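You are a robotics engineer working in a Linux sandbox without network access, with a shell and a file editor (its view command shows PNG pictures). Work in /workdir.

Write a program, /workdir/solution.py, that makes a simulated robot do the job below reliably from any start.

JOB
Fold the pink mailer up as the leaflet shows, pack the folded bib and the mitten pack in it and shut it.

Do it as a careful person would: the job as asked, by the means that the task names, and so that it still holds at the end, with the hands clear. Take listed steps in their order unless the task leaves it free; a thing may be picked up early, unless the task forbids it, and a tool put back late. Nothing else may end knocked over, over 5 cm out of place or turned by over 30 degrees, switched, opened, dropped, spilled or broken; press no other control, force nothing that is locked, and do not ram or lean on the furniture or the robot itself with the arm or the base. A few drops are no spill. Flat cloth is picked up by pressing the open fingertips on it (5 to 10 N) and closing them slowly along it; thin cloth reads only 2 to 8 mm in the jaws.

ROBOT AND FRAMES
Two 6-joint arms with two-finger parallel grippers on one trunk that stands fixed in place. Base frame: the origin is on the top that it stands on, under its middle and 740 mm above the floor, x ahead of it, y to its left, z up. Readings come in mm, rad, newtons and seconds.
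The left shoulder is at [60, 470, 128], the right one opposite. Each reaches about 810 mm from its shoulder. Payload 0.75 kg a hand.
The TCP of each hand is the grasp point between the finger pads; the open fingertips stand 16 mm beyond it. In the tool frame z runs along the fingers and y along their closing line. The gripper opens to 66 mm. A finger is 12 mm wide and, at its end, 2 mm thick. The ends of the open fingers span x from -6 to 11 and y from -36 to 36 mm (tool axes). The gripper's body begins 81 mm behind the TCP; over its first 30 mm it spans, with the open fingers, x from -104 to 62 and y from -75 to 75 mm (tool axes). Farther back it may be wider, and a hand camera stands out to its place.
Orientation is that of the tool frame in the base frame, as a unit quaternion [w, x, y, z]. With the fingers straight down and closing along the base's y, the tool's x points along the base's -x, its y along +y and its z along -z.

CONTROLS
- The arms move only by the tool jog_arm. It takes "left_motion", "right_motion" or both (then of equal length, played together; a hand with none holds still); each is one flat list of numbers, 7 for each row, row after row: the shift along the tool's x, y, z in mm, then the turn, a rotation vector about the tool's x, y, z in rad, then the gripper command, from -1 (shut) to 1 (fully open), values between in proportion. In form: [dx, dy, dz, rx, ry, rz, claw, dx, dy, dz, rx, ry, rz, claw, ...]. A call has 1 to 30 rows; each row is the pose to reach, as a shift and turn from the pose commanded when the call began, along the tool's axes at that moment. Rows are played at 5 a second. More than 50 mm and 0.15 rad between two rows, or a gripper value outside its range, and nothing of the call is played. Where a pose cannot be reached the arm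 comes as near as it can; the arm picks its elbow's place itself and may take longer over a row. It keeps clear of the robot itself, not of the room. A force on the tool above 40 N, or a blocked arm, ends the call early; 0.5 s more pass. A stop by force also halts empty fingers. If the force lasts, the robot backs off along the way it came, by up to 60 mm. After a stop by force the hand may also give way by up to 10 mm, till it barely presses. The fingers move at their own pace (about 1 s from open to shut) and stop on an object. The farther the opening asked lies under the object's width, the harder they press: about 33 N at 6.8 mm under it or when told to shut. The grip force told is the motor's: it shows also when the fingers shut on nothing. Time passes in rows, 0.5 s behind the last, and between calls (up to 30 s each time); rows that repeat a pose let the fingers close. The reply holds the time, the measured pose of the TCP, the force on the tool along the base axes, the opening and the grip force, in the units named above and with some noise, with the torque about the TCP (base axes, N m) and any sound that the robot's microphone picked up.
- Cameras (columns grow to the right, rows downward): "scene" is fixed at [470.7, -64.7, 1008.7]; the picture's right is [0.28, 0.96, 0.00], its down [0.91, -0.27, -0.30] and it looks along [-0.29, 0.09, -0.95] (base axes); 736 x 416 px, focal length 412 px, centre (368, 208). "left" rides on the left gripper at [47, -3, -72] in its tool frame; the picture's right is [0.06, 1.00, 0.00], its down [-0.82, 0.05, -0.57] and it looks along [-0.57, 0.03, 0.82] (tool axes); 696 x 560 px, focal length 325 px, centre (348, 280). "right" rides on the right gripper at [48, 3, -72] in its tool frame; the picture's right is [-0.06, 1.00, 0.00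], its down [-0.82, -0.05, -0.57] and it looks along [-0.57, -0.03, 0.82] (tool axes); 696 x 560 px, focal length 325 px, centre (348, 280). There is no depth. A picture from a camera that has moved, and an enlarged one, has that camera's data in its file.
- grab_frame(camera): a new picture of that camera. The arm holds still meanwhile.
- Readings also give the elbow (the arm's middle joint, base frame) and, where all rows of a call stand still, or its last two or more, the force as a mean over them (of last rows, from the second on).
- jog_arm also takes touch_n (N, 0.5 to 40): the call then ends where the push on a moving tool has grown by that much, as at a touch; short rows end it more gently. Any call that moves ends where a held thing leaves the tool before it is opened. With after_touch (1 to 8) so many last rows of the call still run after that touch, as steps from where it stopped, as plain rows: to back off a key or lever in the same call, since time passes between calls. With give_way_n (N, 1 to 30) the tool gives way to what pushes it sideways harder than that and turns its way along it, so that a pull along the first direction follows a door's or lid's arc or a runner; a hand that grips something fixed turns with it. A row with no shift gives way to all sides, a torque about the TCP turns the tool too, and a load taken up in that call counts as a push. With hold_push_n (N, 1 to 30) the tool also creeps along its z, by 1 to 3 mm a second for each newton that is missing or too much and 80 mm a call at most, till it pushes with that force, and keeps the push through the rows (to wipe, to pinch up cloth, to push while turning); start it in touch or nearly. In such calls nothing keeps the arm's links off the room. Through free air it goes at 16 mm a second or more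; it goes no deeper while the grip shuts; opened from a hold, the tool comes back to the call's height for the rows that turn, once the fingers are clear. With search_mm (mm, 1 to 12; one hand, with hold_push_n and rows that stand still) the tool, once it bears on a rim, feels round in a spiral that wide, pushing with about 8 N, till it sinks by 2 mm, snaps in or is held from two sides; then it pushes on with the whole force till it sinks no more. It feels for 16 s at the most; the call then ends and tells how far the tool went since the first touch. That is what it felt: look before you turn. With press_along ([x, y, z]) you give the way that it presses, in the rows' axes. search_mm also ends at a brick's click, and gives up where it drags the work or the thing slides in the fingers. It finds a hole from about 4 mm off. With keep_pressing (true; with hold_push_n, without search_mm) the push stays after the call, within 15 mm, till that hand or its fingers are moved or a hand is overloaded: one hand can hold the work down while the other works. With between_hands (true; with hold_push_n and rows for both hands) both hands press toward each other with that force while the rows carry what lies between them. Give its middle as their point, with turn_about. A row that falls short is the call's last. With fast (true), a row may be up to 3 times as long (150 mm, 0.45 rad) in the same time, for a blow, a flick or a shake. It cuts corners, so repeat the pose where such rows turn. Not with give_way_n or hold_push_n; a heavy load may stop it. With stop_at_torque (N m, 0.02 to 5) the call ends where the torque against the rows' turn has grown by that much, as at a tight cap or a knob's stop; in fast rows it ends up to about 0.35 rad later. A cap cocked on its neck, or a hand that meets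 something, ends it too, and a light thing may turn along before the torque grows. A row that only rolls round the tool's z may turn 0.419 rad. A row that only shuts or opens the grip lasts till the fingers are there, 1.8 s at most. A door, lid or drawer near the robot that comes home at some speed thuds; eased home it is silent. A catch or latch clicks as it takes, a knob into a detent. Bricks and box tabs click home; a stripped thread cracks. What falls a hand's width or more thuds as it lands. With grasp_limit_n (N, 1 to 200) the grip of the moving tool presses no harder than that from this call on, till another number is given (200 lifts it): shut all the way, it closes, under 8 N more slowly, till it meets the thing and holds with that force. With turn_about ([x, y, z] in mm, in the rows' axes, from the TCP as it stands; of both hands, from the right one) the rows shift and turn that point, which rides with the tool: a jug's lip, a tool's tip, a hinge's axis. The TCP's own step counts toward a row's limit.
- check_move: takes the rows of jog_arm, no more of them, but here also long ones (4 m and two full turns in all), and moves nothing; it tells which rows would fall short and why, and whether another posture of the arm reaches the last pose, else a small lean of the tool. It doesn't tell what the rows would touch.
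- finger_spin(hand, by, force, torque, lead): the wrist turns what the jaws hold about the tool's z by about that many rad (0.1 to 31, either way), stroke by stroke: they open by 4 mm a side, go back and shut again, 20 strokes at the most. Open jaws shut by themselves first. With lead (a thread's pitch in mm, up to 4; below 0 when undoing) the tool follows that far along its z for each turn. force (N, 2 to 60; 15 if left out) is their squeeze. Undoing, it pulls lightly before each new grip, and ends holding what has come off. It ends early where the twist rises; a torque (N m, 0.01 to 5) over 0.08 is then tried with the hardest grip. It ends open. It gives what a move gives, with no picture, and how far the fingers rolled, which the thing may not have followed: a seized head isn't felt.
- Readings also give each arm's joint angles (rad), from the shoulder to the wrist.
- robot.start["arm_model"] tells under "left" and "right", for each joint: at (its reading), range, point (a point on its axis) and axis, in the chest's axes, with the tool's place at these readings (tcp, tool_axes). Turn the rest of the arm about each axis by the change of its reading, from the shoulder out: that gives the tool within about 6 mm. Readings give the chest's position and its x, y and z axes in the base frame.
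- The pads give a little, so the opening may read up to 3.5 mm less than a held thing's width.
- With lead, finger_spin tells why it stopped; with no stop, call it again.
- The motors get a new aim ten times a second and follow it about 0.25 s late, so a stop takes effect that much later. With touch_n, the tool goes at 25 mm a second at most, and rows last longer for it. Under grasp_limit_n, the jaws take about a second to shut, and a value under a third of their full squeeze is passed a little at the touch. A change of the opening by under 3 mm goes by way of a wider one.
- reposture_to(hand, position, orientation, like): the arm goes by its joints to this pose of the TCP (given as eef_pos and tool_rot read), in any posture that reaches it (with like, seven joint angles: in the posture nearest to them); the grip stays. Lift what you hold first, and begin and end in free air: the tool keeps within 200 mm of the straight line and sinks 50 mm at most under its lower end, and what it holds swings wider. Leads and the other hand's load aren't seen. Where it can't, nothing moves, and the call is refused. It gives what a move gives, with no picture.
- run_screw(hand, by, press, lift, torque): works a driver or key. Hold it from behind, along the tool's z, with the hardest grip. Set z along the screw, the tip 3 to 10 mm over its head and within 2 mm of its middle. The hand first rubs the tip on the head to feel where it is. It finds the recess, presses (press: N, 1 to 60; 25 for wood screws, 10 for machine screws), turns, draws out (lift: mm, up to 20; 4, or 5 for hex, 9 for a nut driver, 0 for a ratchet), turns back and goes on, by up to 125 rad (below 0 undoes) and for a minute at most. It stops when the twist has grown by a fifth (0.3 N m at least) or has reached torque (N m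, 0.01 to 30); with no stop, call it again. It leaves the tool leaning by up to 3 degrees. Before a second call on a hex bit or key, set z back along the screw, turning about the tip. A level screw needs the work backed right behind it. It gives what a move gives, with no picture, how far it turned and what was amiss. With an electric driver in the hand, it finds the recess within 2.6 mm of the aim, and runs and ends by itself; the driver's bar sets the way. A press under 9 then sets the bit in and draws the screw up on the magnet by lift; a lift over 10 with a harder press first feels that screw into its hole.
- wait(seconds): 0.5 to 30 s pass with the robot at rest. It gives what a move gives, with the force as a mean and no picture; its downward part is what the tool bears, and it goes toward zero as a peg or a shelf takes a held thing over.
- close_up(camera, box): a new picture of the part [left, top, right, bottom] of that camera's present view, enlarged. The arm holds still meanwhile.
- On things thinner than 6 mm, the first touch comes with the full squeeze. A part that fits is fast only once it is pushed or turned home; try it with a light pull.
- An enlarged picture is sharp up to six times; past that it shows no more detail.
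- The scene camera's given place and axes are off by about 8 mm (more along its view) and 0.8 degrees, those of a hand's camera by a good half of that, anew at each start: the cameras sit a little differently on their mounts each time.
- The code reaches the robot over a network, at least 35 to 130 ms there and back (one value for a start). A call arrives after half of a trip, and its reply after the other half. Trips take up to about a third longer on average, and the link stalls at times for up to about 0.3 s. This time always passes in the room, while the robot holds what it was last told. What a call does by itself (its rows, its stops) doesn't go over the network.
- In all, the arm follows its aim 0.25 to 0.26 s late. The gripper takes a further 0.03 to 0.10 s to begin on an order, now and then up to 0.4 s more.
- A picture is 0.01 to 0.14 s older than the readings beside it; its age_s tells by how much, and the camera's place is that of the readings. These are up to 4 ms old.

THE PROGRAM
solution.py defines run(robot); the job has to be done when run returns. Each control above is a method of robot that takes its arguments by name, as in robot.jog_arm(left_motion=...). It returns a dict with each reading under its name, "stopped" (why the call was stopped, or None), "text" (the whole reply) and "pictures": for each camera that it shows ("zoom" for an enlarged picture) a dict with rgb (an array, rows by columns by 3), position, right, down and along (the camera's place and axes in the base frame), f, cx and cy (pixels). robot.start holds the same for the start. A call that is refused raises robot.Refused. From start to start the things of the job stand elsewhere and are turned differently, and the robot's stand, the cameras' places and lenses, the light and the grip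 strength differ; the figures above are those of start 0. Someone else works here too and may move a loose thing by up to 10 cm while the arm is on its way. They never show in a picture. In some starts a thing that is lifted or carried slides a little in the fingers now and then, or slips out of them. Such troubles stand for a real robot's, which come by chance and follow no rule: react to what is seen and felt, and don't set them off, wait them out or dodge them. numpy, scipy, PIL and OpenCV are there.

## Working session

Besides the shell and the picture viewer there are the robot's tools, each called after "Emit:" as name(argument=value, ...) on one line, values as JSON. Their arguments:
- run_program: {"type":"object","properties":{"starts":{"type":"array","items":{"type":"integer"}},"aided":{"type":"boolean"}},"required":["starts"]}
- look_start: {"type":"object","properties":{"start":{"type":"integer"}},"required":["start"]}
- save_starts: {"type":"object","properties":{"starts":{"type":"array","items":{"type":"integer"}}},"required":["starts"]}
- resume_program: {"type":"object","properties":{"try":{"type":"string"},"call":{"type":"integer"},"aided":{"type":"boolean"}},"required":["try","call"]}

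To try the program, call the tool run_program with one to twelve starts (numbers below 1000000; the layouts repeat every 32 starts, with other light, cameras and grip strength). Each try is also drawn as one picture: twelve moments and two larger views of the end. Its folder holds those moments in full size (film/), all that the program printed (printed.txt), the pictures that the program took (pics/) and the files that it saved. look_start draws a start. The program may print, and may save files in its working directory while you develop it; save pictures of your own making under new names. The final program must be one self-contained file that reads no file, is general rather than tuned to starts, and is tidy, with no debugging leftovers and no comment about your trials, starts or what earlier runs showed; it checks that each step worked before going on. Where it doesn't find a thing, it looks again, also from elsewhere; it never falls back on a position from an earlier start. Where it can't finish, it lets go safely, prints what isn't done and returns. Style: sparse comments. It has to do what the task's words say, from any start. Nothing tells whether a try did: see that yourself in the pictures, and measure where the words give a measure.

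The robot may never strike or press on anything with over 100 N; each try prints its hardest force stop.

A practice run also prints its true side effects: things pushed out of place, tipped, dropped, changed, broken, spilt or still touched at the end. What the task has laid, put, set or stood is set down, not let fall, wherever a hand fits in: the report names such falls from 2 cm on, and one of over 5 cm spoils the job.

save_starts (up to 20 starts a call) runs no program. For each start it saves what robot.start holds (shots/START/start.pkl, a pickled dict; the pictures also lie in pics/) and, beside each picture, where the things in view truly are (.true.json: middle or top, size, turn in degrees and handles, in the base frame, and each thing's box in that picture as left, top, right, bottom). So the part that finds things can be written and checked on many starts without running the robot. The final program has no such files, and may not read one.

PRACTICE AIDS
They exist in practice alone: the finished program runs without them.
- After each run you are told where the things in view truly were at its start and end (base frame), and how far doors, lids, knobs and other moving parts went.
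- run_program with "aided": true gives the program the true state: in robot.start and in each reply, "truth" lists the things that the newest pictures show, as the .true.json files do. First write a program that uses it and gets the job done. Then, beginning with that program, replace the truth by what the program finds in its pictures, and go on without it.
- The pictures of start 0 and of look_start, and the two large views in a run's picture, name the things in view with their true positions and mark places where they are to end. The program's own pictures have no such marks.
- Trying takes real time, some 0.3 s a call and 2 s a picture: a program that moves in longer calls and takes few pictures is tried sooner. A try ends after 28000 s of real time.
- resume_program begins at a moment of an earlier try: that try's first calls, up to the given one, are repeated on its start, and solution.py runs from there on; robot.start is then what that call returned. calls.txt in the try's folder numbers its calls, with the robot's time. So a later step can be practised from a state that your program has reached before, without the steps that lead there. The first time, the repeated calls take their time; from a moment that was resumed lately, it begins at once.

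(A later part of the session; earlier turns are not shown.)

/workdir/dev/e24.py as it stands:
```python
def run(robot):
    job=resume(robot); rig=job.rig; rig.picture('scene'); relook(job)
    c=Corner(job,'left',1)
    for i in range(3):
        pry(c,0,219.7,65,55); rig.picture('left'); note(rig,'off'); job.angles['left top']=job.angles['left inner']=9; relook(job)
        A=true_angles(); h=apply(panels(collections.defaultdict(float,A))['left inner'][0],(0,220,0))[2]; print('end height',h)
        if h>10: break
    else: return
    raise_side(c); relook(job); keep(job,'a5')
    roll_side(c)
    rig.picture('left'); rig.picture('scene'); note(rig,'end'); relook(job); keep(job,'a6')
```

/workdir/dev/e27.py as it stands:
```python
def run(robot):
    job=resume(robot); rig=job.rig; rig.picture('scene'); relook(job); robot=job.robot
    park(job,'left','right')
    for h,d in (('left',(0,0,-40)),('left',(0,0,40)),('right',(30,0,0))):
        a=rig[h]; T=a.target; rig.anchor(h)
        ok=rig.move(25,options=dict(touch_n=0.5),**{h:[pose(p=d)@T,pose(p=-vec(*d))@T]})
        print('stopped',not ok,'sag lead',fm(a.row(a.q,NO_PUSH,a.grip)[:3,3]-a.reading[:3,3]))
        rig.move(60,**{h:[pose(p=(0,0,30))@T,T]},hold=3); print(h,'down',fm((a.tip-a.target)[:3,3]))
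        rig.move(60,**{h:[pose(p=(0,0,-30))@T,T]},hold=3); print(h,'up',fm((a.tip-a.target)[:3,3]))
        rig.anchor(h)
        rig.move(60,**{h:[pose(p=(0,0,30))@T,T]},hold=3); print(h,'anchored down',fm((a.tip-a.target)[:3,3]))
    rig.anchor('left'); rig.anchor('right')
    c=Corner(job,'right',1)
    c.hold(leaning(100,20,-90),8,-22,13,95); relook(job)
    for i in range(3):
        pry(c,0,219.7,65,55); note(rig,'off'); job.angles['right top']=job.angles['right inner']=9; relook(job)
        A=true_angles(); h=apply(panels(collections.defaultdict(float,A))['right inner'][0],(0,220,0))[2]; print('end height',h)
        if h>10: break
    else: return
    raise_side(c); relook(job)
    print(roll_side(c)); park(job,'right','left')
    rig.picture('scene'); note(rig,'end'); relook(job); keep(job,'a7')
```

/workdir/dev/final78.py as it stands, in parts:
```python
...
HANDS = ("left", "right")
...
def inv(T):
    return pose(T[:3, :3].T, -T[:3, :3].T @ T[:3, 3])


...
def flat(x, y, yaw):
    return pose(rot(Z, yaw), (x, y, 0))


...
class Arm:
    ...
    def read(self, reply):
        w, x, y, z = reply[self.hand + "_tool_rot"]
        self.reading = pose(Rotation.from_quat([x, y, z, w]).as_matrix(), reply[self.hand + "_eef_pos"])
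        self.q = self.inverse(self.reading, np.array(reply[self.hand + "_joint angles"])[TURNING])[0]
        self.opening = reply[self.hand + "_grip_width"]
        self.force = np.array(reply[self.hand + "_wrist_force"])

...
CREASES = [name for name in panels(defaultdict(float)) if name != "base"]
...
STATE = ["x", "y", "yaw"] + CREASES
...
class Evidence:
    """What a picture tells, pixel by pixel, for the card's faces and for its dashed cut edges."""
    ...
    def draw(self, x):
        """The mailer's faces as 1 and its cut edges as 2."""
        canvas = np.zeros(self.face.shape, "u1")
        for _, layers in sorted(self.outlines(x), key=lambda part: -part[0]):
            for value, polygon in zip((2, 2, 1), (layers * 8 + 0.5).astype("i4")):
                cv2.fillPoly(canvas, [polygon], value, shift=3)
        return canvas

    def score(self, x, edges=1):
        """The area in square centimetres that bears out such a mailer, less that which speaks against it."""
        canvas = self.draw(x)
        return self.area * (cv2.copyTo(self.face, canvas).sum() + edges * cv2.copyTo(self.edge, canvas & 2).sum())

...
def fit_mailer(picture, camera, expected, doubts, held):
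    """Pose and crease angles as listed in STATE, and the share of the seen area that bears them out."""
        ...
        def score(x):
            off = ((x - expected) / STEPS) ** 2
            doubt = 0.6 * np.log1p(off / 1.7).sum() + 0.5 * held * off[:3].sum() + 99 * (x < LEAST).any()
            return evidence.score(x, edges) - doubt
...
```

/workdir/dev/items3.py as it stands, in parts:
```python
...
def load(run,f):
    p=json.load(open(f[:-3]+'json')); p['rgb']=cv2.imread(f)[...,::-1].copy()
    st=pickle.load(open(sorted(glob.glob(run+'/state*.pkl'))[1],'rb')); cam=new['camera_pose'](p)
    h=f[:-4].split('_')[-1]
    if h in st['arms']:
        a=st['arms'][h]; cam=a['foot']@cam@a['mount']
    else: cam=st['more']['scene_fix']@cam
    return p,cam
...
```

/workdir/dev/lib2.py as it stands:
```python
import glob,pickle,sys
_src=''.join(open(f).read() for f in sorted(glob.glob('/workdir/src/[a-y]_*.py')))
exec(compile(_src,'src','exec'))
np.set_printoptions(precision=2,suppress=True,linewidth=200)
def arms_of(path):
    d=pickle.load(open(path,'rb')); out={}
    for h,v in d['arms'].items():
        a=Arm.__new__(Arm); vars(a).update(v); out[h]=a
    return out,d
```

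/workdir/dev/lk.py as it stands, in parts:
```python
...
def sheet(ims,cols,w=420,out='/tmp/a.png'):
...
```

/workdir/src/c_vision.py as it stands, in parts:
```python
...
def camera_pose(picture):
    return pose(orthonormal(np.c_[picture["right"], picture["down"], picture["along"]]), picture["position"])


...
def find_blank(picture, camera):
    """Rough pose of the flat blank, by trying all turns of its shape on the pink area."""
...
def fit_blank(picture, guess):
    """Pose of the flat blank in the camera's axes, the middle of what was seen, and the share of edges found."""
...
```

View /tmp/a.png

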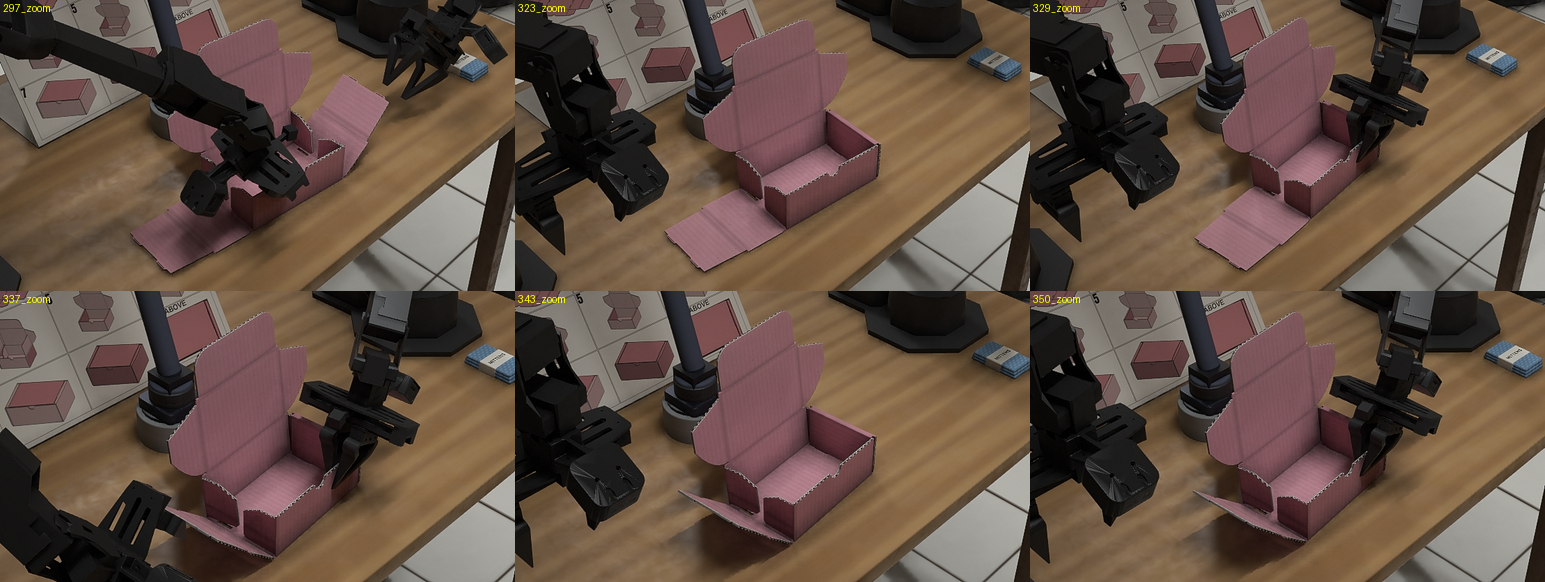

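```bash
cd /workdir && cat dev/lk.py; sed -n 1,80p dev/dbg.py; grep -n "def pinkness" -A12 src/c_vision.py; ls runs | tr '\n' ' ' | fold -w 200 | tail -12
```

```text
import pickle,glob,sys,numpy as np
from PIL import Image,ImageDraw
def sheet(ims,cols,w=420,out='/tmp/a.png'):
    ims=[(n,Image.fromarray(i) if isinstance(i,np.ndarray) else i) for n,i in ims]
    ims=[(n,i.resize((int(i.width*min(w/i.width,.8*w/i.height)),int(i.height*min(w/i.width,.8*w/i.height))),Image.LANCZOS)) for n,i in ims]
    rows=[ims[k:k+cols] for k in range(0,len(ims),cols)]; H=[max(i.height for _,i in r) for r in rows]
    W=Image.new('RGB',(w*cols,sum(H))); d=ImageDraw.Draw(W); y=0
    for r,h in zip(rows,H):
        for j,(n,i) in enumerate(r): W.paste(i,(j*w,y)); d.text((j*w+3,y+2),n,fill=(255,255,0))
        y+=h
    W.save(out)
if __name__=='__main__':
    fs=sorted(glob.glob(f'/workdir/runs/{sys.argv[1]}/look*.pkl'))[eval(sys.argv[2]) if len(sys.argv)>2 else slice(None)]
    sheet([(f[-11:-4],pickle.load(open(f,'rb'))['views']['scene'][0]['rgb']) for f in fs],4,360)


# ---- development helpers
import pickle, os, collections
np.set_printoptions(precision=1, suppress=True, linewidth=200)
TRUTH = {}
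SEEN = set()
def short(n): return n.replace('pink mailer ', '').replace('right ', 'R').replace('left ', 'L').replace(' wall', '').replace('wall ', '').replace(' ', '_')
class Spy:
    def __init__(s, robot): s._r = robot; s.start = robot.start; s.Refused = robot.Refused; s.calls = 0; s.note(robot.start)
    def note(s, r):
        if 'truth' in r:
            SEEN.clear()
            for t in r['truth']: TRUTH[short(t['name'])] = t; SEEN.add(short(t['name']))
        if r.get('stopped'): print('   STOP', r['stopped'][:150])
        extra = [l[:160] for l in r['text'].split('\n') if l and 'left_eef_pos' in r and not l.startswith(('clock', 'left_', 'right_', 'chest', 'left joints', 'right joints', 'stop'))]
        if extra: print('   TXT', extra)
        return r
    def __getattr__(s, n):
        def f(**k): s.calls += 1; return s.note(getattr(s._r, n)(**k))
        return f
def true_box():
    m = TRUTH['pink_mailer']; return flat(*m['centre'][:2], m['yaw'] - 90)
def angles():
    m = TRUTH.get('pink_mailer')
    if not m: return ''
    return ' '.join(f"{n[:3]}:{fm(TRUTH[n]['centre'],0)},{TRUTH[n]['yaw']:.0f},t{TRUTH[n]['tilt']}" for n in ('folded_bib','mitten_pack') if n in TRUTH) + ' ' + f"B{m['centre'][0]:.0f},{m['centre'][1]:.0f},{m['centre'][2]:.0f} {m['yaw']-90:.0f}° " + (f"t{m['tilt']} " if m['tilt'] else '') + ' '.join(f"{n}={t['now']:.0f}" for n, t in sorted(TRUTH.items()) if abs(t.get('now', 0)) > 0.4)
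def fm(v,n=1): return ','.join(f'{x:.{n}f}' for x in np.round(v,n)+0)
def show(rig, tag, box, *hands):
    o = f"#{rig.robot.calls} {tag}"
    for h in hands:
        a = rig[h]; T = inv(box) @ a.tip; G = inv(box) @ a.target
        o += f" |{h[0]} {fm(G[:3,3],0)} e {fm(T[:3,3]-G[:3,3])} F {fm(box[:3,:3].T@a.force,0)}" + (f" w{a.opening:.1f}" if 0.5<a.opening<65 else '')
    print(o, '|', angles())
def save(rig, name, **more):
    pickle.dump(dict(more, arms=rig.arms if False else {h: {k: v for k, v in vars(a).items()} for h, a in rig.arms.items()}), open(name + '.pkl', 'wb'))
    print('saved', name, 'at call', rig.robot.calls)
def restore(robot, blob):
    d = pickle.loads(blob); rig = Rig.__new__(Rig); rig.robot = robot; rig.reply = robot.start; rig.arms = {}; rig.clicks = 0
    for h, v in d['arms'].items():
        a = Arm.__new__(Arm); vars(a).update(v); rig.arms[h] = a
        q = a.q; a.read(robot.start)
        off = apart(a.tip_at(q), a.tip)[0]; print('  restore', h, round(off,1))
        if off > 6:
            a.grip = -1 if a.opening < 8 else grip_for(a.opening); a.rebase()
    return rig, d
import atexit
LOG = []
_play = Rig.play
def _logged(s, tracks, *a, **k):
    r = _play(s, tracks, *a, **k)
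    LOG.append(dict(call=s.robot.calls, moved=list(tracks), reply={k: v for k, v in s.reply.items() if k not in ('pictures', 'text')},
                    **{h: dict(q=x.q, aim=x.aim, command=x.command, heading=x.heading.copy(), n=len(tracks.get(h, [])), last=[t[0] for t in tracks.get(h, [])[-3:]]) for h, x in s.arms.items()}))
    return r
Rig.play = _logged
def dump_log(): pickle.dump(LOG, open('log.pkl', 'wb'))
JOB = [None]
def note(rig, tag, hand=None, more=None):
    box = JOB[0].base if JOB[0] else np.eye(4)
    o = f"#{rig.robot.calls} {tag}"
    if hand:
        a = rig[hand]; T = inv(box) @ a.tip; G = inv(box) @ a.target
        o += f" {hand[0]} {fm(G[:3,3],0)} e {fm(T[:3,3]-G[:3,3],0)} P {fm(box[:3,:3].T@a.push,0)} F{np.linalg.norm(rig['left'].force):.0f}/{np.linalg.norm(rig['right'].force):.0f}" + (f" w{a.opening:.0f}" if 0.5<a.opening<65 else '')
    if more is not None and tag != 'follow': o += ' ' + fm(more)
    now = angles().split(); print(o, '|', ' '.join(w for w in now if w not in PREV)); PREV[:] = now
PREV = []
def resume(robot):
    quiet()
    robot = Spy(robot); rig, d = restore(robot, BLOB if isinstance(BLOB, bytes) else BLOB[min(BLOB, key=lambda t: abs(t - robot.start['clock']))]); job = Job.__new__(Job); JOB[0] = job
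    job.robot, job.rig, job.base, job.bias = robot, rig, d['blank'], d.get('bias'); job.angles = defaultdict(float, d.get('angles', {}))
    job.packs, job.scene, job.scene_fix, job.lead = {}, None, np.eye(4), 'left'; vars(job).update(d.get('more', {})); return job
def quiet():
    import sys
    if not DRY[0] and os.getcwd() != '/tmp': sys.stdout = open('log.txt', 'w', buffering=1)
def begin(robot):
    quiet()
    job = JOB[0] = Job(Spy(robot)); job.bias = None; return job
def relook(job):
    if 'centre' not in TRUTH.get('pink_mailer', {}): return
    if job.bias is None: job.bias = job.base @ inv(true_box())
63:def pinkness(rgb):
64-    """The share of magenta, with an allowance where the red is overexposed."""
65-    return magenta(rgb) / (rgb.sum(2) + 40.0) + 0.03 * ((rgb[..., 0] > 247) & (rgb[..., 1] < 230))
66-
67-
68-def pink_mask(rgb):
69-    share = pinkness(cv2.GaussianBlur(rgb, (0, 0), 1.0))
70-    return share > np.clip(0.5 * np.percentile(share, 99.5), 0.055, 0.08)
71-
72-
73-def find_blank(picture, camera):
74-    """Rough pose of the flat blank, by trying all turns of its shape on the pink area."""
75-    scale, half = 4.0, 200
20_start4 021_start4 022_start4 023_start4 024_start4 025_start4 026_start4 027_start4 028_start4 029_start4 030_start4 031_start4 032_start4 033_start4 034_start4 035_start4 036_start4 037_start4 038
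_start4 039_start4 040_start4 041_start4 042_start4 043_start4 044_start4 045_start4 046_start4 047_start4 048_start4 049_start0 049_start10 049_start17 049_start21 049_start31 049_start8 050_start0 0
51_start10 051_start17 051_start21 051_start8 052_start10 053_start0 053_start17 053_start21 053_start8 054_start10 055_start0 056_start1 056_start13 056_start2 056_start20 056_start27 056_start3 056_
start6 056_start9 057_start11 057_start12 057_start14 057_start15 057_start16 057_start17 057_start4 057_start5 057_start7 058_start33 058_start38 058_start40 058_start42 058_start45 058_start50 058_s
tart52 058_start53 058_start55 058_start58 058_start61 058_start63 059_start63 060_start64 060_start66 060_start67 060_start73 060_start75 060_start76 060_start83 060_start86 060_start88 060_start89 0
60_start91 060_start92 061_start12 061_start15 061_start63 061_start64 061_start66 061_start88 061_start9 061_start91 062_start15 062_start64 062_start66 062_start91 063_start64 063_start66 064_start1
5 064_start64 064_start91 065_start15 065_start64 065_start91 066_start100 066_start101 066_start102 066_start103 066_start106 066_start110 066_start111 066_start112 066_start113 066_start114 066_star
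t117 066_start126 067_start112 068_start200 068_start201 068_start202 068_start203 068_start204 068_start205 068_start206 068_start207 068_start208 068_start209 068_start210 068_start211 069_start206 
069_start207 070_start207 071_start207 072_start207 072_start212 072_start213 072_start214 072_start215 072_start216 072_start217 072_start218 072_start219 072_start220 072_start221 072_start239 073_s
tart303 073_start304 073_start305 073_start306 073_start307 073_start311 073_start313 073_start314 073_start316 073_start317 073_start318 073_start319 075_start400 075_start401 075_start402 075_start4
03 075_start404 075_start405 075_start406 075_start407 075_start408 075_start409 075_start410 075_start411 076_start405 077_start307 077_start405 077_start408 077_start437 078_start508 078_start509 07
8_start510 078_start511 078_start512 078_start513 078_start514 078_start515 078_start516 078_start517 078_start518 078_start519 
```

```bash
cd /workdir && cat src/f_fold.py
```

```text
# ---------------------------------------------------------------- folding

STANDING = 15  # from this angle on, a wall holds its ears off the table
WING_IN = 68  # from this angle on, the lid hides a wing from the front


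def pry(c):
    """Push on a flat ear's edge toward its crease and carry that edge upward, till the fingertip can pass under it."""
    arm, holder = c.rig[c.hand], c.rig[c.other]
    held, edge, under, length = Step(holder.target, holder.push), 135, 128, 50

    def at(y, z):
        return fingertip(leaning(-90, 20, 90), (78, y, z), -Z)

    def reached():
        return (c.local(arm.tip) - at(0, 0))[1:3, 3]

    def braced(step, force):
        return {c.hand: [step], c.other: [Step(held.T, held.push + force * c.axis(Y))]}

    def arc(a):
        return c.step(at(y + length * (cosd(a) - 1), z + length * sind(a)), -13 * vec(0, cosd(a), sind(a)))

    for _ in range(8):
        if look(c.job) > 6:
            raise Failed("the mailer has moved")
        c.go(at(edge + 12, 30), 66)
        c.move(40, at(edge + 8, 7), c.step(at(edge + 6, 1), -3 * Z), c.step(at(edge + 2, 1), vec(0, -3, -5)))
        c.both(15, braced(c.step(at(edge, 1), vec(0, -12, -5)), 4))
        note(c.rig, "edge", c.hand, reached())
        if reached()[0] > under:
            c.move(15, c.step(at(*reached()), vec(0, -13, -3))); note(c.rig, "pry", c.hand, reached())
        y, z = reached()
        if y > under:
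            c.move(15, arc(0), arc(6), hold=0)
            c.move(35, *map(arc, np.linspace(6, 38, 6))); note(c.rig, "pried", c.hand)
            c.job.robot.wait(seconds=1.5)
        end = c.local(arm.target)
        c.both(50, braced(c.step(end), 0))
        c.move(70, pose(p=(0, 10, 5)) @ end, at(edge + 12, 36))
        if y <= under:
            c.job.angles[c.ear] = 18
            return
    raise Failed("the ear stays down")


def ear_grip(angle, bend=None, skew=23, spot=(87, 104)):
    """Fingers on an ear from its free end; it bends as its wall turns, which keeps the hand off the table."""
    bend = np.interp(angle, (0, 45, 90, 120, 155), (41, 35, 5, -12, -32)) if bend is None else bend
    return ear(angle, bend) @ pose(frame((-sind(skew), -cosd(skew), 0), -X), (*spot, HINGE))


def turning(c, base, angle):
    return c.step(ear_grip(angle), -np.interp(angle, (0, 90, 150), (2, 3, 8)) * Z, base=base)


def under_ear(y, z):
    return fingertip(ear_grip(0, skew=0)[:3, :3], (80, y, z), -Z, 36)


def ear_way(c, stand):
    return [c.world(under_ear(156, 26)), c.world(ear_grip(0)), *[turning(c, stand, a).T for a in (0, 75, 155)]]


def sticks_up(c):
    """Whether the fingers get round a wall's ear without help."""
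    look(c.job, c.ear)
    return c.job.angles[ENDS[c.end]] >= STANDING or c.job.angles[c.ear] > 33


def pinch_ear(c, stand, lifted=None):
    """Pass a finger under a raised ear and shut; the other hand may lift the blank for that."""
    first, *then = ear_way(c, stand)
    travel(c.job, c.hand, first, 36, then)
    if lifted:
        c.move(60, lifted[0], hand=c.other)
    c.move(50, under_ear(150, 6), under_ear(145, 4.5))
    c.move(35, under_ear(120, 4.5))
    if apart(c.rig[c.hand].tip, c.rig[c.hand].target)[0] > 8:
        raise Failed("the finger did not get under the ear")
    c.move(35, ear_grip(0))
    if lifted:
        c.move(50, *lifted[1:], hand=c.other)
    c.pinch(c.hand); note(c.rig, "pinched", c.hand)


def pinch_standing_ear(c, stand):
    grip = ear_grip(c.job.angles[ENDS[c.end]])
    c.go(grip @ back(55), 44, [grip, turning(c, stand, 75), turning(c, stand, 155)])
    c.move(60, grip)
    c.pinch(c.hand); note(c.rig, "pinched standing", c.hand)


def roll_wall(c, stand):
    """With an ear in the fingers: draw the mailer to a place, overfold the wall and set it upright."""
    job, start, top = c.job, c.job.base, 152 if c.end > 0 else 155
    angle = job.angles[ENDS[c.end]] * (job.angles[ENDS[c.end]] >= STANDING)
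    c.move(60, *[turning(c, blend(start, stand, t), angle) for t in (0.25, 0.5, 0.75, 1)])
    job.base, job.angles[ENDS[c.end]], job.angles[c.ear] = stand, 86, -12
    c.move(60, *[turning(c, stand, a) for a in np.linspace(angle + 10, top, 15)], hold=20)
    if c.end < 0:  # this crease has to bear the lid, and sets better when held
        job.robot.wait(seconds=30)
    note(c.rig, "rolled", c.hand)
    c.move(60, *[turning(c, stand, a) for a in np.linspace(top, 90, 7)])
    c.move(40, ear_grip(90))
    c.rig.grip(c.hand, 30)
    c.move(80, ear_grip(90) @ back(60))


def fold_ear(c):
    """One finger sweeps an ear round its crease, then both squeeze it against its wall."""
    panel, R = wall(c.job.angles[ENDS[c.end]]), frame((-sind(27), -cosd(27), 0), -X)

    def at(y, depth):
        return fingertip(wall(90)[:3, :3] @ R, (apply(panel, (79, y, depth))[0], y, 26), -X)

    def straddle(opening):
        return wall(max(87, c.job.angles[ENDS[c.end]])) @ pose(R, (84, 64, opening / 2 + 0.5))

    # Pushed low and far out, or else the wall gives way and jams the ear on the table.
    sweep = [c.step(at(86.5 + 41 * cosd(a), 41 * sind(a) - 1), -vec(cosd(a), sind(a), 0) * a / 40)
             for a in range(15, 121, 15)]
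    c.go(at(123, -24) @ back(32), 66, [at(123, -24), straddle(11)])
    c.move(70, at(123, -24), at(125, -4))
    c.move(35, *sweep)
    c.move(50, straddle(11))
    c.rig.grip(c.hand, 11)
    c.job.robot.wait(seconds=4)
    note(c.rig, "squeezed", c.hand)
    c.rig.grip(c.hand, 42)
    c.move(50, straddle(44), straddle(44) @ back(35))
    c.move(90, straddle(44) @ back(85))
    c.job.angles[c.ear] = 90


def raise_side(c):
    """The holding hand tips the mailer up so that a finger gets under the side wall and can crease it."""
    def at(y, z, lean):
        return fingertip(leaning(-90, lean, 90), (20, y, z), -Z)

    def arc(a):
        lean = np.interp(a, (25, 90), (58, 25))
        return c.step(at(89.5 + 108 * cosd(a), HINGE + 108 * sind(a), lean), vec(0, -sind(a), cosd(a)))

    seat = c.seat
    lifted = crease_y(-220, 2) @ crease_x(-54, 10) @ crease_x(54, -4) @ seat
    c.go(at(245, 25, 58), 66, [at(200, 6, 58), arc(45), arc(90)])
    c.both(60, {c.hand: [c.step(at(238, 6, 58))], c.other: [c.step(lifted)]})
    note(c.rig, "lifted", c.other)
    c.move(60, at(199, 6, 58))
    c.both(50, {c.hand: [arc(12), arc(20)], c.other: [c.step(seat), c.step(seat, CLAMP_PUSH)]})
    note(c.rig, "under", c.hand)
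    c.move(70, *map(arc, range(30, 91, 10)), hold=12)
    note(c.rig, "raised", c.hand)
    c.move(100, *[Step(arc(a).T) for a in (75, 60, 45, 34)], at(250, 50, 45))
    c.job.angles[c.hand + " outer"] = 45
    note(c.rig, "off", c.hand)


def roll_side(c, lean):
    """One finger rolls the inner wall over the ears while the other backs the outer wall."""
    def at(y, z, lean, opening=66, push=(0, 0), finger=-Y):
        return c.step(fingertip(leaning(-90, lean, 90), (17, y, z), finger, opening), vec(0, *push), opening)

    creases, seat = PARTS[c.hand + " side"][0], c.seat
    over = [at(88 - (46 + a / 15) * sind(a), 65 + (46 + a / 15) * cosd(a), 31, push=(-2 * cosd(a), -2 * sind(a)))
            for a in range(15, 91, 15)]
    if sum(c.job.angles[name] for name in creases[1:]) < 60:
        start, *rise = [at(90 + r * cosd(a), HINGE + r * sind(a), 32, push=(-a / 90 * (r < 120), 0))
                        for r, a in ((130, 28), (108, 34), (108, 48), (108, 62), (108, 76), (108, 90))]
    else:  # the wall has been rolled before and has sprung open
        start, *rise = [at(*way, finger=Y)
                        for way in ((175, 46, 64), (127, 23, 64), (117, 32, 62), (104, 38, 48), (91, 37, 35))]
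        over = over[-1:]
    hook = [at(35, 52, 24, 64, (0, -2)), at(39, 38, 17, 56, (0, -2)), at(47, 27, 9, 45, (0, -1))]
    # The tabs ride up on the floor before they reach their slots, so the inner finger rises.
    home = [at(56, 22, 3, 35), at(64, 20, 0, 26), at(71, 22, 5, 19), at(76, 23, 6, 13), at(80, 23, 3, 9)]
    c.go(c.local(start.T), 66, rise + over + hook + home)
    # With the front wall leaning out, its ear props the side wall's top and keeps the tabs high.
    c.both(80, {c.hand: rise, c.other: [c.step(crease_x(54, -lean) @ seat, CLAMP_PUSH)]})
    c.move(45, *over, hold=5); note(c.rig, "over", c.hand)
    c.move(35, *hook, *home, hold=3); note(c.rig, "home", c.hand)
    if c.rig[c.hand].opening > 15 and c.rig.grip(c.hand, 9) > 15:
        c.job.angles.update(zip(creases, (48, 54, 40)))
        c.move(50, at(60, 30, 5, 40), at(42, 60, 28), at(42, 90, 35), at(100, 100, 60))
        raise Failed("the inner wall jammed")
    c.job.angles.update(zip(creases, (90, 86, 94)))
    c.move(40, c.step(seat, CLAMP_PUSH), hand=c.other)
    c.rig.grip(c.hand, 0, grasp_limit_n=10); note(c.rig, "pinched", c.hand)
    c.move(60, at(84, 23, 0, 0, (0, -10)), at(84, 14, 0, 0, (0, -22)), hold=5); note(c.rig, "pressed", c.hand)
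    c.move(100, at(84, max(c.local(c.rig[c.hand].tip)[2, 3], 4), 0, 0, (0, -6))); note(c.rig, "eased", c.hand)
    c.rig.grip(c.hand, 30, grasp_limit_n=200); note(c.rig, "opened", c.hand)
    c.move(90, at(70, 72, 0, 30), pose(p=(15, 10, 25)) @ c.local(at(70, 72, 0, 30).T)); note(c.rig, "left it", c.hand)


def seat_side(c, x=14):
    """Press on the rolled wall's top till its tabs click into the floor."""
    top = pose(rot(Y, 11) @ leaning(-90, 7, 180), (x, 83, 67))
    c.go(pose(p=30 * Z) @ top, 4, [top])
    c.move(50, top)
    c.move(60, c.step(top, -22 * Z), hold=6); note(c.rig, "seated", c.hand)
    c.move(90, top, pose(p=40 * Z) @ top)


def lid_of(c):
    return wall(c.job.angles["back"]) @ crease_x(116.7, c.job.angles["lid"])


def crease_flap(c, top=104):
    """Pinch the tuck flap by its side and turn it about its crease."""
    def at(angle):
        return lid_of(c) @ crease_x(222.5, angle) @ pose(frame((-sind(15), -cosd(15), 0), -X), (254, 50, HINGE))

    start, rest = c.job.angles["flap"], 0.6 * (top - 10)
    c.go(at(start) @ back(50), 50, [at(start), at(top / 2), at(top)])
    c.move(90, at(start))
    c.pinch(c.hand); note(c.rig, "pinched", c.hand)
    c.move(70, *map(at, np.linspace(start, top, 8)), hold=15); note(c.rig, "turned", c.hand)
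    c.move(70, *map(at, np.linspace(top, rest, 4)))
    c.rig.grip(c.hand, 30)
    c.move(100, at(rest) @ back(95))
    c.job.angles["flap"] = rest


def fold_wing(c):
    """One finger sweeps a wing round its crease, then both squeeze it against the lid."""
    lid, R = lid_of(c), frame((-sind(15), -cosd(15), 0), -X)
    pushed = wall(91) @ crease_x(116.7, c.job.angles["lid"])  # the lid gives way as far as the back wall can

    def at(panel, y, depth, turn, push=NO_PUSH):
        return c.step(panel @ fingertip(rot(X, -turn) @ R, (168, y, depth), Z), panel[:3, :3] @ push)

    def straddle(opening):
        return lid @ pose(R, (168, 50, opening / 2 + 0.5))

    start = at(lid, 120, -22, 16)
    sweep = [at(pushed, y, depth, turn, vec(0, *push)) for y, depth, turn, *push in (
        (120, 16, 16, 0, 2), (116, 30, 16, -0.5, 2.5), (109, 40, 16, -1.5, 2), (98, 45, 16, -2, 1),
        (84, 42, 10, -2.5, 0), (67, 33, 0, -2.5, -1), (53, 23, 0, -2, -1.5))]
    c.go(c.local(start.T) @ back(35), 66, [start, sweep[3], straddle(11)])
    c.move(70, start, at(lid, 120, -4, 16))
    c.move(35, *sweep); note(c.rig, 'sweep', c.hand)
    c.move(50, straddle(11))
    c.rig.grip(c.hand, 11)
    c.job.robot.wait(seconds=4)
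    note(c.rig, "squeezed", c.hand)
    c.rig.grip(c.hand, 42)
    c.move(50, straddle(44), straddle(44) @ back(35))
    c.move(90, straddle(44) @ back(85))
    c.job.angles[c.hand + " wing"] = 92


def shut_lid(c):
    """The front finger steers the flap behind the front wall while the rear one drives the lid home."""
    def lid_at(angle):
        return mirror(-1, 1) @ wall(89) @ crease_x(116.7, angle)

    def touch(panel, x, finger, lean, opening, push, off=0):
        point = apply(panel, (x, -30, -off)) + 2.4 * rot(Y, lean)[:, 2]
        return c.step(fingertip(rot(Y, lean) @ leaning(-90, 28, 180), point, finger, opening), push, opening)

    def on_flap(lid, flap, lean, opening, on_flap=0, on_lid=0, off=0):
        panel = lid_at(lid) @ crease_x(222.5, flap)
        return touch(panel, 260, X, lean, opening, on_flap * panel[:3, 2] + on_lid * lid_at(lid)[:3, 2], off)

    def on_lid(lid, lean, force=0, opening=62, off=0):
        return touch(lid_at(lid), 182, -X, lean, opening, force * lid_at(lid)[:3, 2], off)

    lid, flap = c.job.angles["lid"] + c.job.angles["back"] - 89, c.job.angles["flap"]
    # The flap is bent no more than it takes to pass the rim, or else the lid springs back.
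    steer = [on_flap(max(a, lid + 6), max(b, flap + 8), *rest) for a, b, *rest in (
        (8, 60, 5, 64, 1.5), (18, 78, 2, 55, 2), (30, 94, -4, 47, 2.5, 1), (38, 105, -4, 47, 3, 2), (46, 112, 4, 47, 3, 3),
        (54, 116, 11, 47, 3, 3), (61, 115, 18, 47, 2.7, 3), (67, 109, 24, 47, 2, 3))]
    # The jaws open on the way, or else the front finger stays hooked under the flap.
    press = [on_lid(*way) for way in ((71, 14, 5, 47), (77, 4, 6, 55), (85, -5, 6), (93, -8, 8)) if way[0] > min(lid, 90)]
    if lid > 60 and flap > 78:
        start, opening, way = on_lid(lid, 0, off=30), 62, [on_lid(lid, 0)] + press
    else:
        start, opening, way = on_flap(lid, flap, 5, 64, off=22), 64, [on_flap(lid, flap, 5, 64)] + steer + press
    rim = pose(leaning(90, 45, 90), (0, -85, 65.5))
    c.go(pose(p=(0, -15, 25)) @ rim, 0, [rim], hand=c.other)
    c.move(40, rim, c.step(rim, -16 * Z), hand=c.other); note(c.rig, "rim", c.other)
    c.go(c.local(start.T), opening, way)
    c.job.angles.update(back=90, lid=35, flap=72)  # where they spring back to, should this fail
    for step in way:
        c.move(40, step); note(c.rig, "steered", c.hand)
        lag = (step.T - c.rig[c.hand].tip)[:3, 3]
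        if np.linalg.norm(lag) > 18 and lag @ step.push > 0:
            raise Failed("the lid is caught")
    c.job.robot.wait(seconds=5); note(c.rig, "pressed", c.hand)
    c.move(60, on_lid(93, -8), on_lid(92, -8, off=40))
    c.move(60, rim, pose(p=(0, -15, 25)) @ rim, hand=c.other)
    c.job.angles.update(back=90, lid=90, flap=90)
```

```bash
cd /workdir && sed -n 80,140p dev/dbg.py; cat dev/lib3.py | head -60; ls -t dev/*.py | head -12; ls runs/*/look*.pkl | wc -l; ls runs/*/look*.pkl | cut -d/ -f2 | cut -d_ -f1 | uniq -c
```

```text
    if job.bias is None: job.bias = job.base @ inv(true_box())
    e = inv(job.bias @ true_box()) @ job.base
    if np.linalg.norm(e[:2,3]) > 3 or abs(yaw_of(e)) > 2: print('  relook off', fm(e[:2,3]), round(yaw_of(e),1))
    job.base = job.bias @ true_box()
    for k, v in true_angles().items(): job.angles[k] = v
def tname(k): return {'flap': 'tuck_flap'}.get(k, k.replace('left ', 'R').replace('right ', 'L').replace('wing', 'lid_wing').replace(' ', '_'))
def true_angles(): return {k: TRUTH[tname(k)]['now'] for k in panels(collections.defaultdict(float)) if tname(k) in TRUTH and k != 'base'}
def keep(job, name):
    more = {k: v for k, v in vars(job).items() if k not in ('robot', 'rig', 'base', 'bias', 'angles')}
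    if more['scene']: more['scene'] = dict(more['scene'], rgb=np.zeros(more['scene']['rgb'].shape[:2] + (0,), 'u1'))
    save(job.rig, name, blank=job.base, bias=job.bias, angles=dict(job.angles), more=more)
ASSUME = {}
TOUCH = set()
def EV(k,d): return float(os.environ.get(k,d))

DRY = [False]
AB = {n: ''.join(w[0] for w in n.split()) if ' ' in n else n for n in CREASES}
_fit = fit_mailer; FITS = []
def fit_mailer(*a):
    r = _fit(*a); FITS.append((a, r)); return r
def looked(job, before, expected, doubts, agreement):
    x = FITS[-1][1][0]; o = f"#{job.robot.calls} look x{len(FITS)} {fm(x[:3],0)} ag{agreement:.2f} " + ' '.join(f"{AB[n]}={job.angles[n]:.0f}" for p in doubts for n in PARTS[p][0])
    t = None
    if 'centre' in TRUTH.get('pink_mailer', {}):
        if job.bias is None: job.bias = job.base @ inv(true_box())
        T = job.bias @ true_box(); A = true_angles(); t = np.r_[T[:2, 3], yaw_of(T), [A.get(k, 0) for k in CREASES]]; e = x - t
        if np.hypot(*e[:2]) > 2.5 or abs(e[2]) > 1.5: o += ' ERR ' + fm(e[:3]) + ('' if 'pink_mailer' in SEEN else ' stale')
        o += ''.join(f' !{AB[n]}{x[i+3]:.0f}/{t[i+3]:.0f}' for i, n in enumerate(CREASES) if abs(e[i+3]) > (7 if n in ('front', 'back', 'lid') else 15) and tname(n) in SEEN)
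    pickle.dump(dict(fits=FITS, true=t, seen=set(SEEN)), open(f'see{job.robot.calls:03d}.pkl', 'wb')); FITS.clear()
    now = angles().split(); print(o, '|', ' '.join(w for w in now if w not in PREV)); PREV[:] = now
def begun(job, name, n):
    print(f"== {name} ({n}) call {job.robot.calls} t={job.rig.reply['clock']:.0f}")
    if not DRY[0]:
        import io, contextlib
        with contextlib.redirect_stdout(io.StringIO()): keep(job, f'state{job.robot.calls:03d}')
VARIANT = dict(rb=True, lean=(7, 0))
def pick(job, table):
    m = TRUTH['pink_mailer']; s = min(LAYOUT, key=lambda k: np.hypot(*np.subtract(LAYOUT[k], m['centre'][:2])))
    VARIANT.update(table.get(s, {})); print('start', s, VARIANT)
LAYOUT = {0: (220, 46), 1: (287, -10), 2: (265, 45), 3: (238, 10), 4: (192, -13), 5: (201, 48), 6: (193, -96), 7: (219, -74), 8: (162, 25), 9: (191, -3), 10: (240, -73), 11: (176, -59), 12: (159, -60), 13: (187, 24), 14: (150, 59), 15: (172, 68), 16: (171, -91), 17: (217, 59), 18: (254, 45), 19: (188, 11), 20: (152, -13), 21: (245, -27), 22: (198, -5), 23: (183, -31), 24: (247, -23), 25: (213, 45), 26: (204, 52), 27: (214, -49), 28: (176, -36), 29: (184, -55), 30: (172, 21), 31: (169, 53)}
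exec(open('/workdir/dev/lib2.py').read())
import collections
arms,_d=arms_of('/workdir/dev/s4.pkl')
_G=dict(globals()); exec(open('/workdir/dev/geo.py').read(),_G)
clear,cloud,brief,qs,draw=[_G[k] for k in('clear','cloud','brief','qs','draw')]
class J:
    def __init__(s,base): s.base=base; s.rig=arms; s.angles=collections.defaultdict(float)
dev/final78.py
dev/x10.py
dev/x9.py
dev/final74.py
dev/clear.py
dev/items5.py
dev/items4.py
dev/items3.py
dev/final73.py
dev/x8.py
dev/g1.py
dev/x7.py
273
     32 049
     67 051
     30 052
    128 053
      1 054
     15 055
```

```bash
cd /workdir && for f in dev/v3.py dev/v4.py dev/v5.py dev/load.py; do echo "== $f"; cat $f; done; cat runs/078_start515/pics/337_zoom.json; nproc
```

```text
== dev/v3.py
exec(open('/workdir/dev/load.py').read())
R={r[0]:r for r in pickle.load(open('/tmp/v2.pkl','rb'))}
def overlay(e,x,rgb):
    c=e.draw(x); im=cv2.resize(rgb,c.shape[::-1],interpolation=cv2.INTER_AREA).copy()
    b=cv2.morphologyEx((c>0).astype('u1'),cv2.MORPH_GRADIENT,np.ones((2,2)))>0
    im[b]=(0,255,255); im[c==2]=(0,255,0); return im
ims=[]
for a in sys.argv[1:]:
    r,s,n=a.split('_'); f=f'/workdir/runs/{r}_start{s}/look{n}.pkl'; d=pickle.load(open(f,'rb')); p,cam=d['views']['scene']; _,x,t,g,*_=R[f]
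    e=Evidence(p,cam,(*g[:2],30),1.0); ys,xs=np.nonzero(e.draw(t)+e.draw(x)); cut=(slice(max(ys.min()-12,0),ys.max()+12),slice(max(xs.min()-12,0),xs.max()+12))
    ims+=[(f'{a} fit {e.score(x):.1f}',overlay(e,x,p['rgb'])[cut]),(f'true {e.score(t):.1f}',overlay(e,t,p['rgb'])[cut])]
sheet(ims,4,370)
== dev/v4.py
exec(open('/workdir/dev/load.py').read())
from multiprocessing import Pool
import os
cv2.setNumThreads(1)
AB=[''.join(w[0] for w in n.split()) if ' ' in n else n for n in STATE]
I=STATE.index
def one(f):
    d=pickle.load(open(f,'rb'))
    if d['true'] is None or 'pink_mailer' not in d['seen']: return None
    (p,cam,e,doubts,held,*more),_=d['fits'][0]; t=d['true']; e=e.copy()
    if '057' in f:
        if 'lid' not in doubts and t[I('lid')]<10: e[I('lid')]=0
        if e[I('left outer')]>78 and e[I('front')]<90: e[I('front')]=89
        if '_start14' in f and int(f[-7:-4])>398: return None
    t0=time.time(); x,ag=fit_mailer(p,cam,e.copy(),doubts,held,*more)
    return f,x,t,e,(ag*100,held),time.time()-t0,doubts,d['fits'][-1][1][0]
if __name__=='__main__':
    fs=[f for a in sys.argv[1:] for f in sorted(glob.glob(f'/workdir/runs/{a}.pkl'))]
    R=[r for r in Pool(2).map(one,fs,1) if r]; pickle.dump(R,open('/tmp/v4.pkl','wb'))
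    for f,x,t,g,q,dt,do,old in R:
        e=x-t; bad=[f'{AB[i]}:{x[i]:.0f}/{t[i]:.0f}' for i in range(3,len(x)) if abs(e[i])>(5 if STATE[i] in('back','lid','front') else 14 if any(STATE[i] in PARTS[p][0] for p in do) else 99)]
        if bad or np.hypot(*e[:2])>3.3 or abs(e[2])>1.7: print(f[14:-4].replace('start','').replace('/see',' '),np.round(e[:3],1),'old',np.round((old-t)[:3]),' '.join(bad),np.round(q),*do)
    for k in (1,7):
        E=vec(*[r[k]-r[2] for r in R]); print(len(R),'rms',np.sqrt((E[:,:3]**2).mean(0)),'mean',E[:,:3].mean(0),'t',np.mean([r[5] for r in R]))
== dev/v5.py
exec(open('/workdir/dev/load.py').read())
def overlay(e,x,rgb):
    c=e.draw(x); im=cv2.resize(rgb,c.shape[::-1],interpolation=cv2.INTER_AREA).copy()
    b=cv2.morphologyEx((c>0).astype('u1'),cv2.MORPH_GRADIENT,np.ones((2,2)))>0
    im[b]=(0,255,255); im[c==2]=(0,255,0); return im
ims=[]
for a in sys.argv[1:]:
    r,s,n=a.split('_'); d=pickle.load(open(f'/workdir/runs/{r}_start{s}/see{n}.pkl','rb')); (p,cam,g,doubts,held,*more),_=d['fits'][0]; t=d['true']
    x,ag=fit_mailer(p,cam,g.copy(),doubts,held,*more)
    print(a,np.round(x),np.round(t),np.round(g),sep='\n')
    e=Evidence(p,cam,(*g[:2],30),1.0); ys,xs=np.nonzero(e.draw(t)+e.draw(x)); cut=(slice(max(ys.min()-12,0),ys.max()+12),slice(max(xs.min()-12,0),xs.max()+12))
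    f=np.clip(np.dstack([e.face*.35+.4+e.edge*.2,e.face*.35+.4,e.face*.35+.4]),0,1)
    ims+=[(f'{a} fit {e.score(x):.1f}',overlay(e,x,p['rgb'])[cut]),(f'true {e.score(t):.1f}',overlay(e,t,p['rgb'])[cut]),('ev',(f*255).astype('u1')[cut])]
sheet(ims,3,400)
== dev/load.py
import glob,pickle,sys,time
sys.path.insert(0,'/workdir/dev')
exec(''.join(open(f).read() for f in sorted(glob.glob('/workdir/src/[a-y]_*.py'))))
from lk import sheet
np.set_printoptions(precision=2,suppress=True,linewidth=200)
def note(*a): pass
{"position": [860.4, -701.0, 853.8], "right": [0.7092, 0.705, 0.0], "down": [0.4137, -0.4162, -0.8097], "along": [-0.5709, 0.5743, -0.5868], "f": 1423.6, "cx": 365.5, "cy": 152.0, "age_s": 0.053}2
```

```bash
cd /workdir && cat > dev/v6.py <<'E'
exec(open('/workdir/dev/load.py').read())
import json
from PIL import Image
def pic(run,n):
    f=glob.glob(f'/workdir/runs/{run}/pics/{n:03d}_*.png')[0]; d=json.load(open(f[:-3]+'json')); d['rgb']=np.array(Image.open(f).convert('RGB')); return d
def overlay(e,x,rgb):
    c=e.draw(x); im=cv2.resize(rgb,c.shape[::-1],interpolation=cv2.INTER_AREA).copy()
    b=cv2.morphologyEx((c>0).astype('u1'),cv2.MORPH_GRADIENT,np.ones((2,2)))>0
    im[b]=(0,255,255); im[c==2]=(0,255,0); return im
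run='078_start515'
p=pic(run,5); base=flat(238,10,4); cam=camera_pose(p)
after=fit_blank(p,inv(cam)@find_blank(pic(run,4),cam)[0])[0]
fix=base@inv(after)@inv(cam)
A=defaultdict(float,{'front':90,'back':90,'left outer':90,'left top':84,'left inner':95,**{f'{h} {e} ear':92 for h in HANDS for e in('front','back')}})
g=np.r_[210,2,5,[A[n] for n in CREASES]]; t=g.copy(); t[STATE.index('right outer')]=48.7; t[STATE.index('right top')]=t[STATE.index('right inner')]=1.4
ims=[]; CASES=[]
for n,held,o in((329,True,0),(337,True,45),(343,False,0),(350,True,0),(357,True,45),(363,False,0)):
    p=pic(run,n); cam=fix@camera_pose(p); g[STATE.index('right outer')]=o
    x,ag=fit_mailer(p,cam,g.copy(),('right side',) if held else ('left side','right side'),held)
    tt=t.copy() if n>329 else g.copy()
    pickle.dump(dict(fits=[((p,cam,g.copy(),('right side',) if held else ('left side','right side'),held),(x,ag))],true=tt,seen={'pink_mailer'}),open(f'/workdir/runs/{run}/see{n}.pkl','wb'))
    print(n,np.round(x),round(ag,2))
    e=Evidence(p,cam,(*g[:2],30),1.0); ys,xs=np.nonzero(e.draw(t)+e.draw(x)+e.draw(g)); cut=(slice(max(ys.min()-12,0),ys.max()+12),slice(max(xs.min()-12,0),xs.max()+12))
    f=np.clip(np.dstack([e.face*.35+.4+e.edge*.2,e.face*.35+.4,e.face*.35+.4]),0,1)
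    if n in(337,343,350): ims+=[(f'{n} fit {e.score(x):.1f}',overlay(e,x,p['rgb'])[cut]),(f'true {e.score(t):.1f}',overlay(e,t,p['rgb'])[cut]),('ev',(f*255).astype('u1')[cut])]
print(STATE)
sheet(ims,3,400)
E
python3 dev/v6.py; grep -n "def magenta" -A5 src/c_vision.py
```

```text
329 [209.  -0.   6.   0.   0.  90.  84.  92.  92.   0.  90.  84.  95.  92.  92.   0.   0.   1.   1.] 0.97
337 [208.   1.   6.   0.   0.  90.  84.  92.  92.   0.  90.  84.  95.  92.  92.   0.  18.   3.  26.] 0.94
343 [209.   2.   5.   0.   0.  90.  83.  92.  92.   0.  90.  83.  95.  92.  92.   0.   9.  38.   7.] 0.95
350 [209.  -1.   6.   0.   0.  90.  83.  92.  92.   0.  90.  84.  95.  92.  92.   0.  10.  42.   2.] 0.95
357 [208.   0.   5.   0.   0.  90.  84.  92.  92.   0.  90.  84.  95.  92.  92.   0.  18.  28.   5.] 0.95
363 [210.  -1.   5.   0.   0.  90.  84.  92.  92.   0.  90.  84.  95.  92.  92.   0.  14.   3.  37.] 0.95
['x', 'y', 'yaw', 'lid', 'flap', 'front', 'back', 'left front ear', 'left back ear', 'left wing', 'left outer', 'left top', 'left inner', 'right front ear', 'right back ear', 'right wing', 'right outer', 'right top', 'right inner']
58:def magenta(rgb):
59-    r, g, b = np.moveaxis(rgb.astype("f4"), 2, 0)
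60-    return r + b - 2 * g
61-
62-
63-def pinkness(rgb):
```

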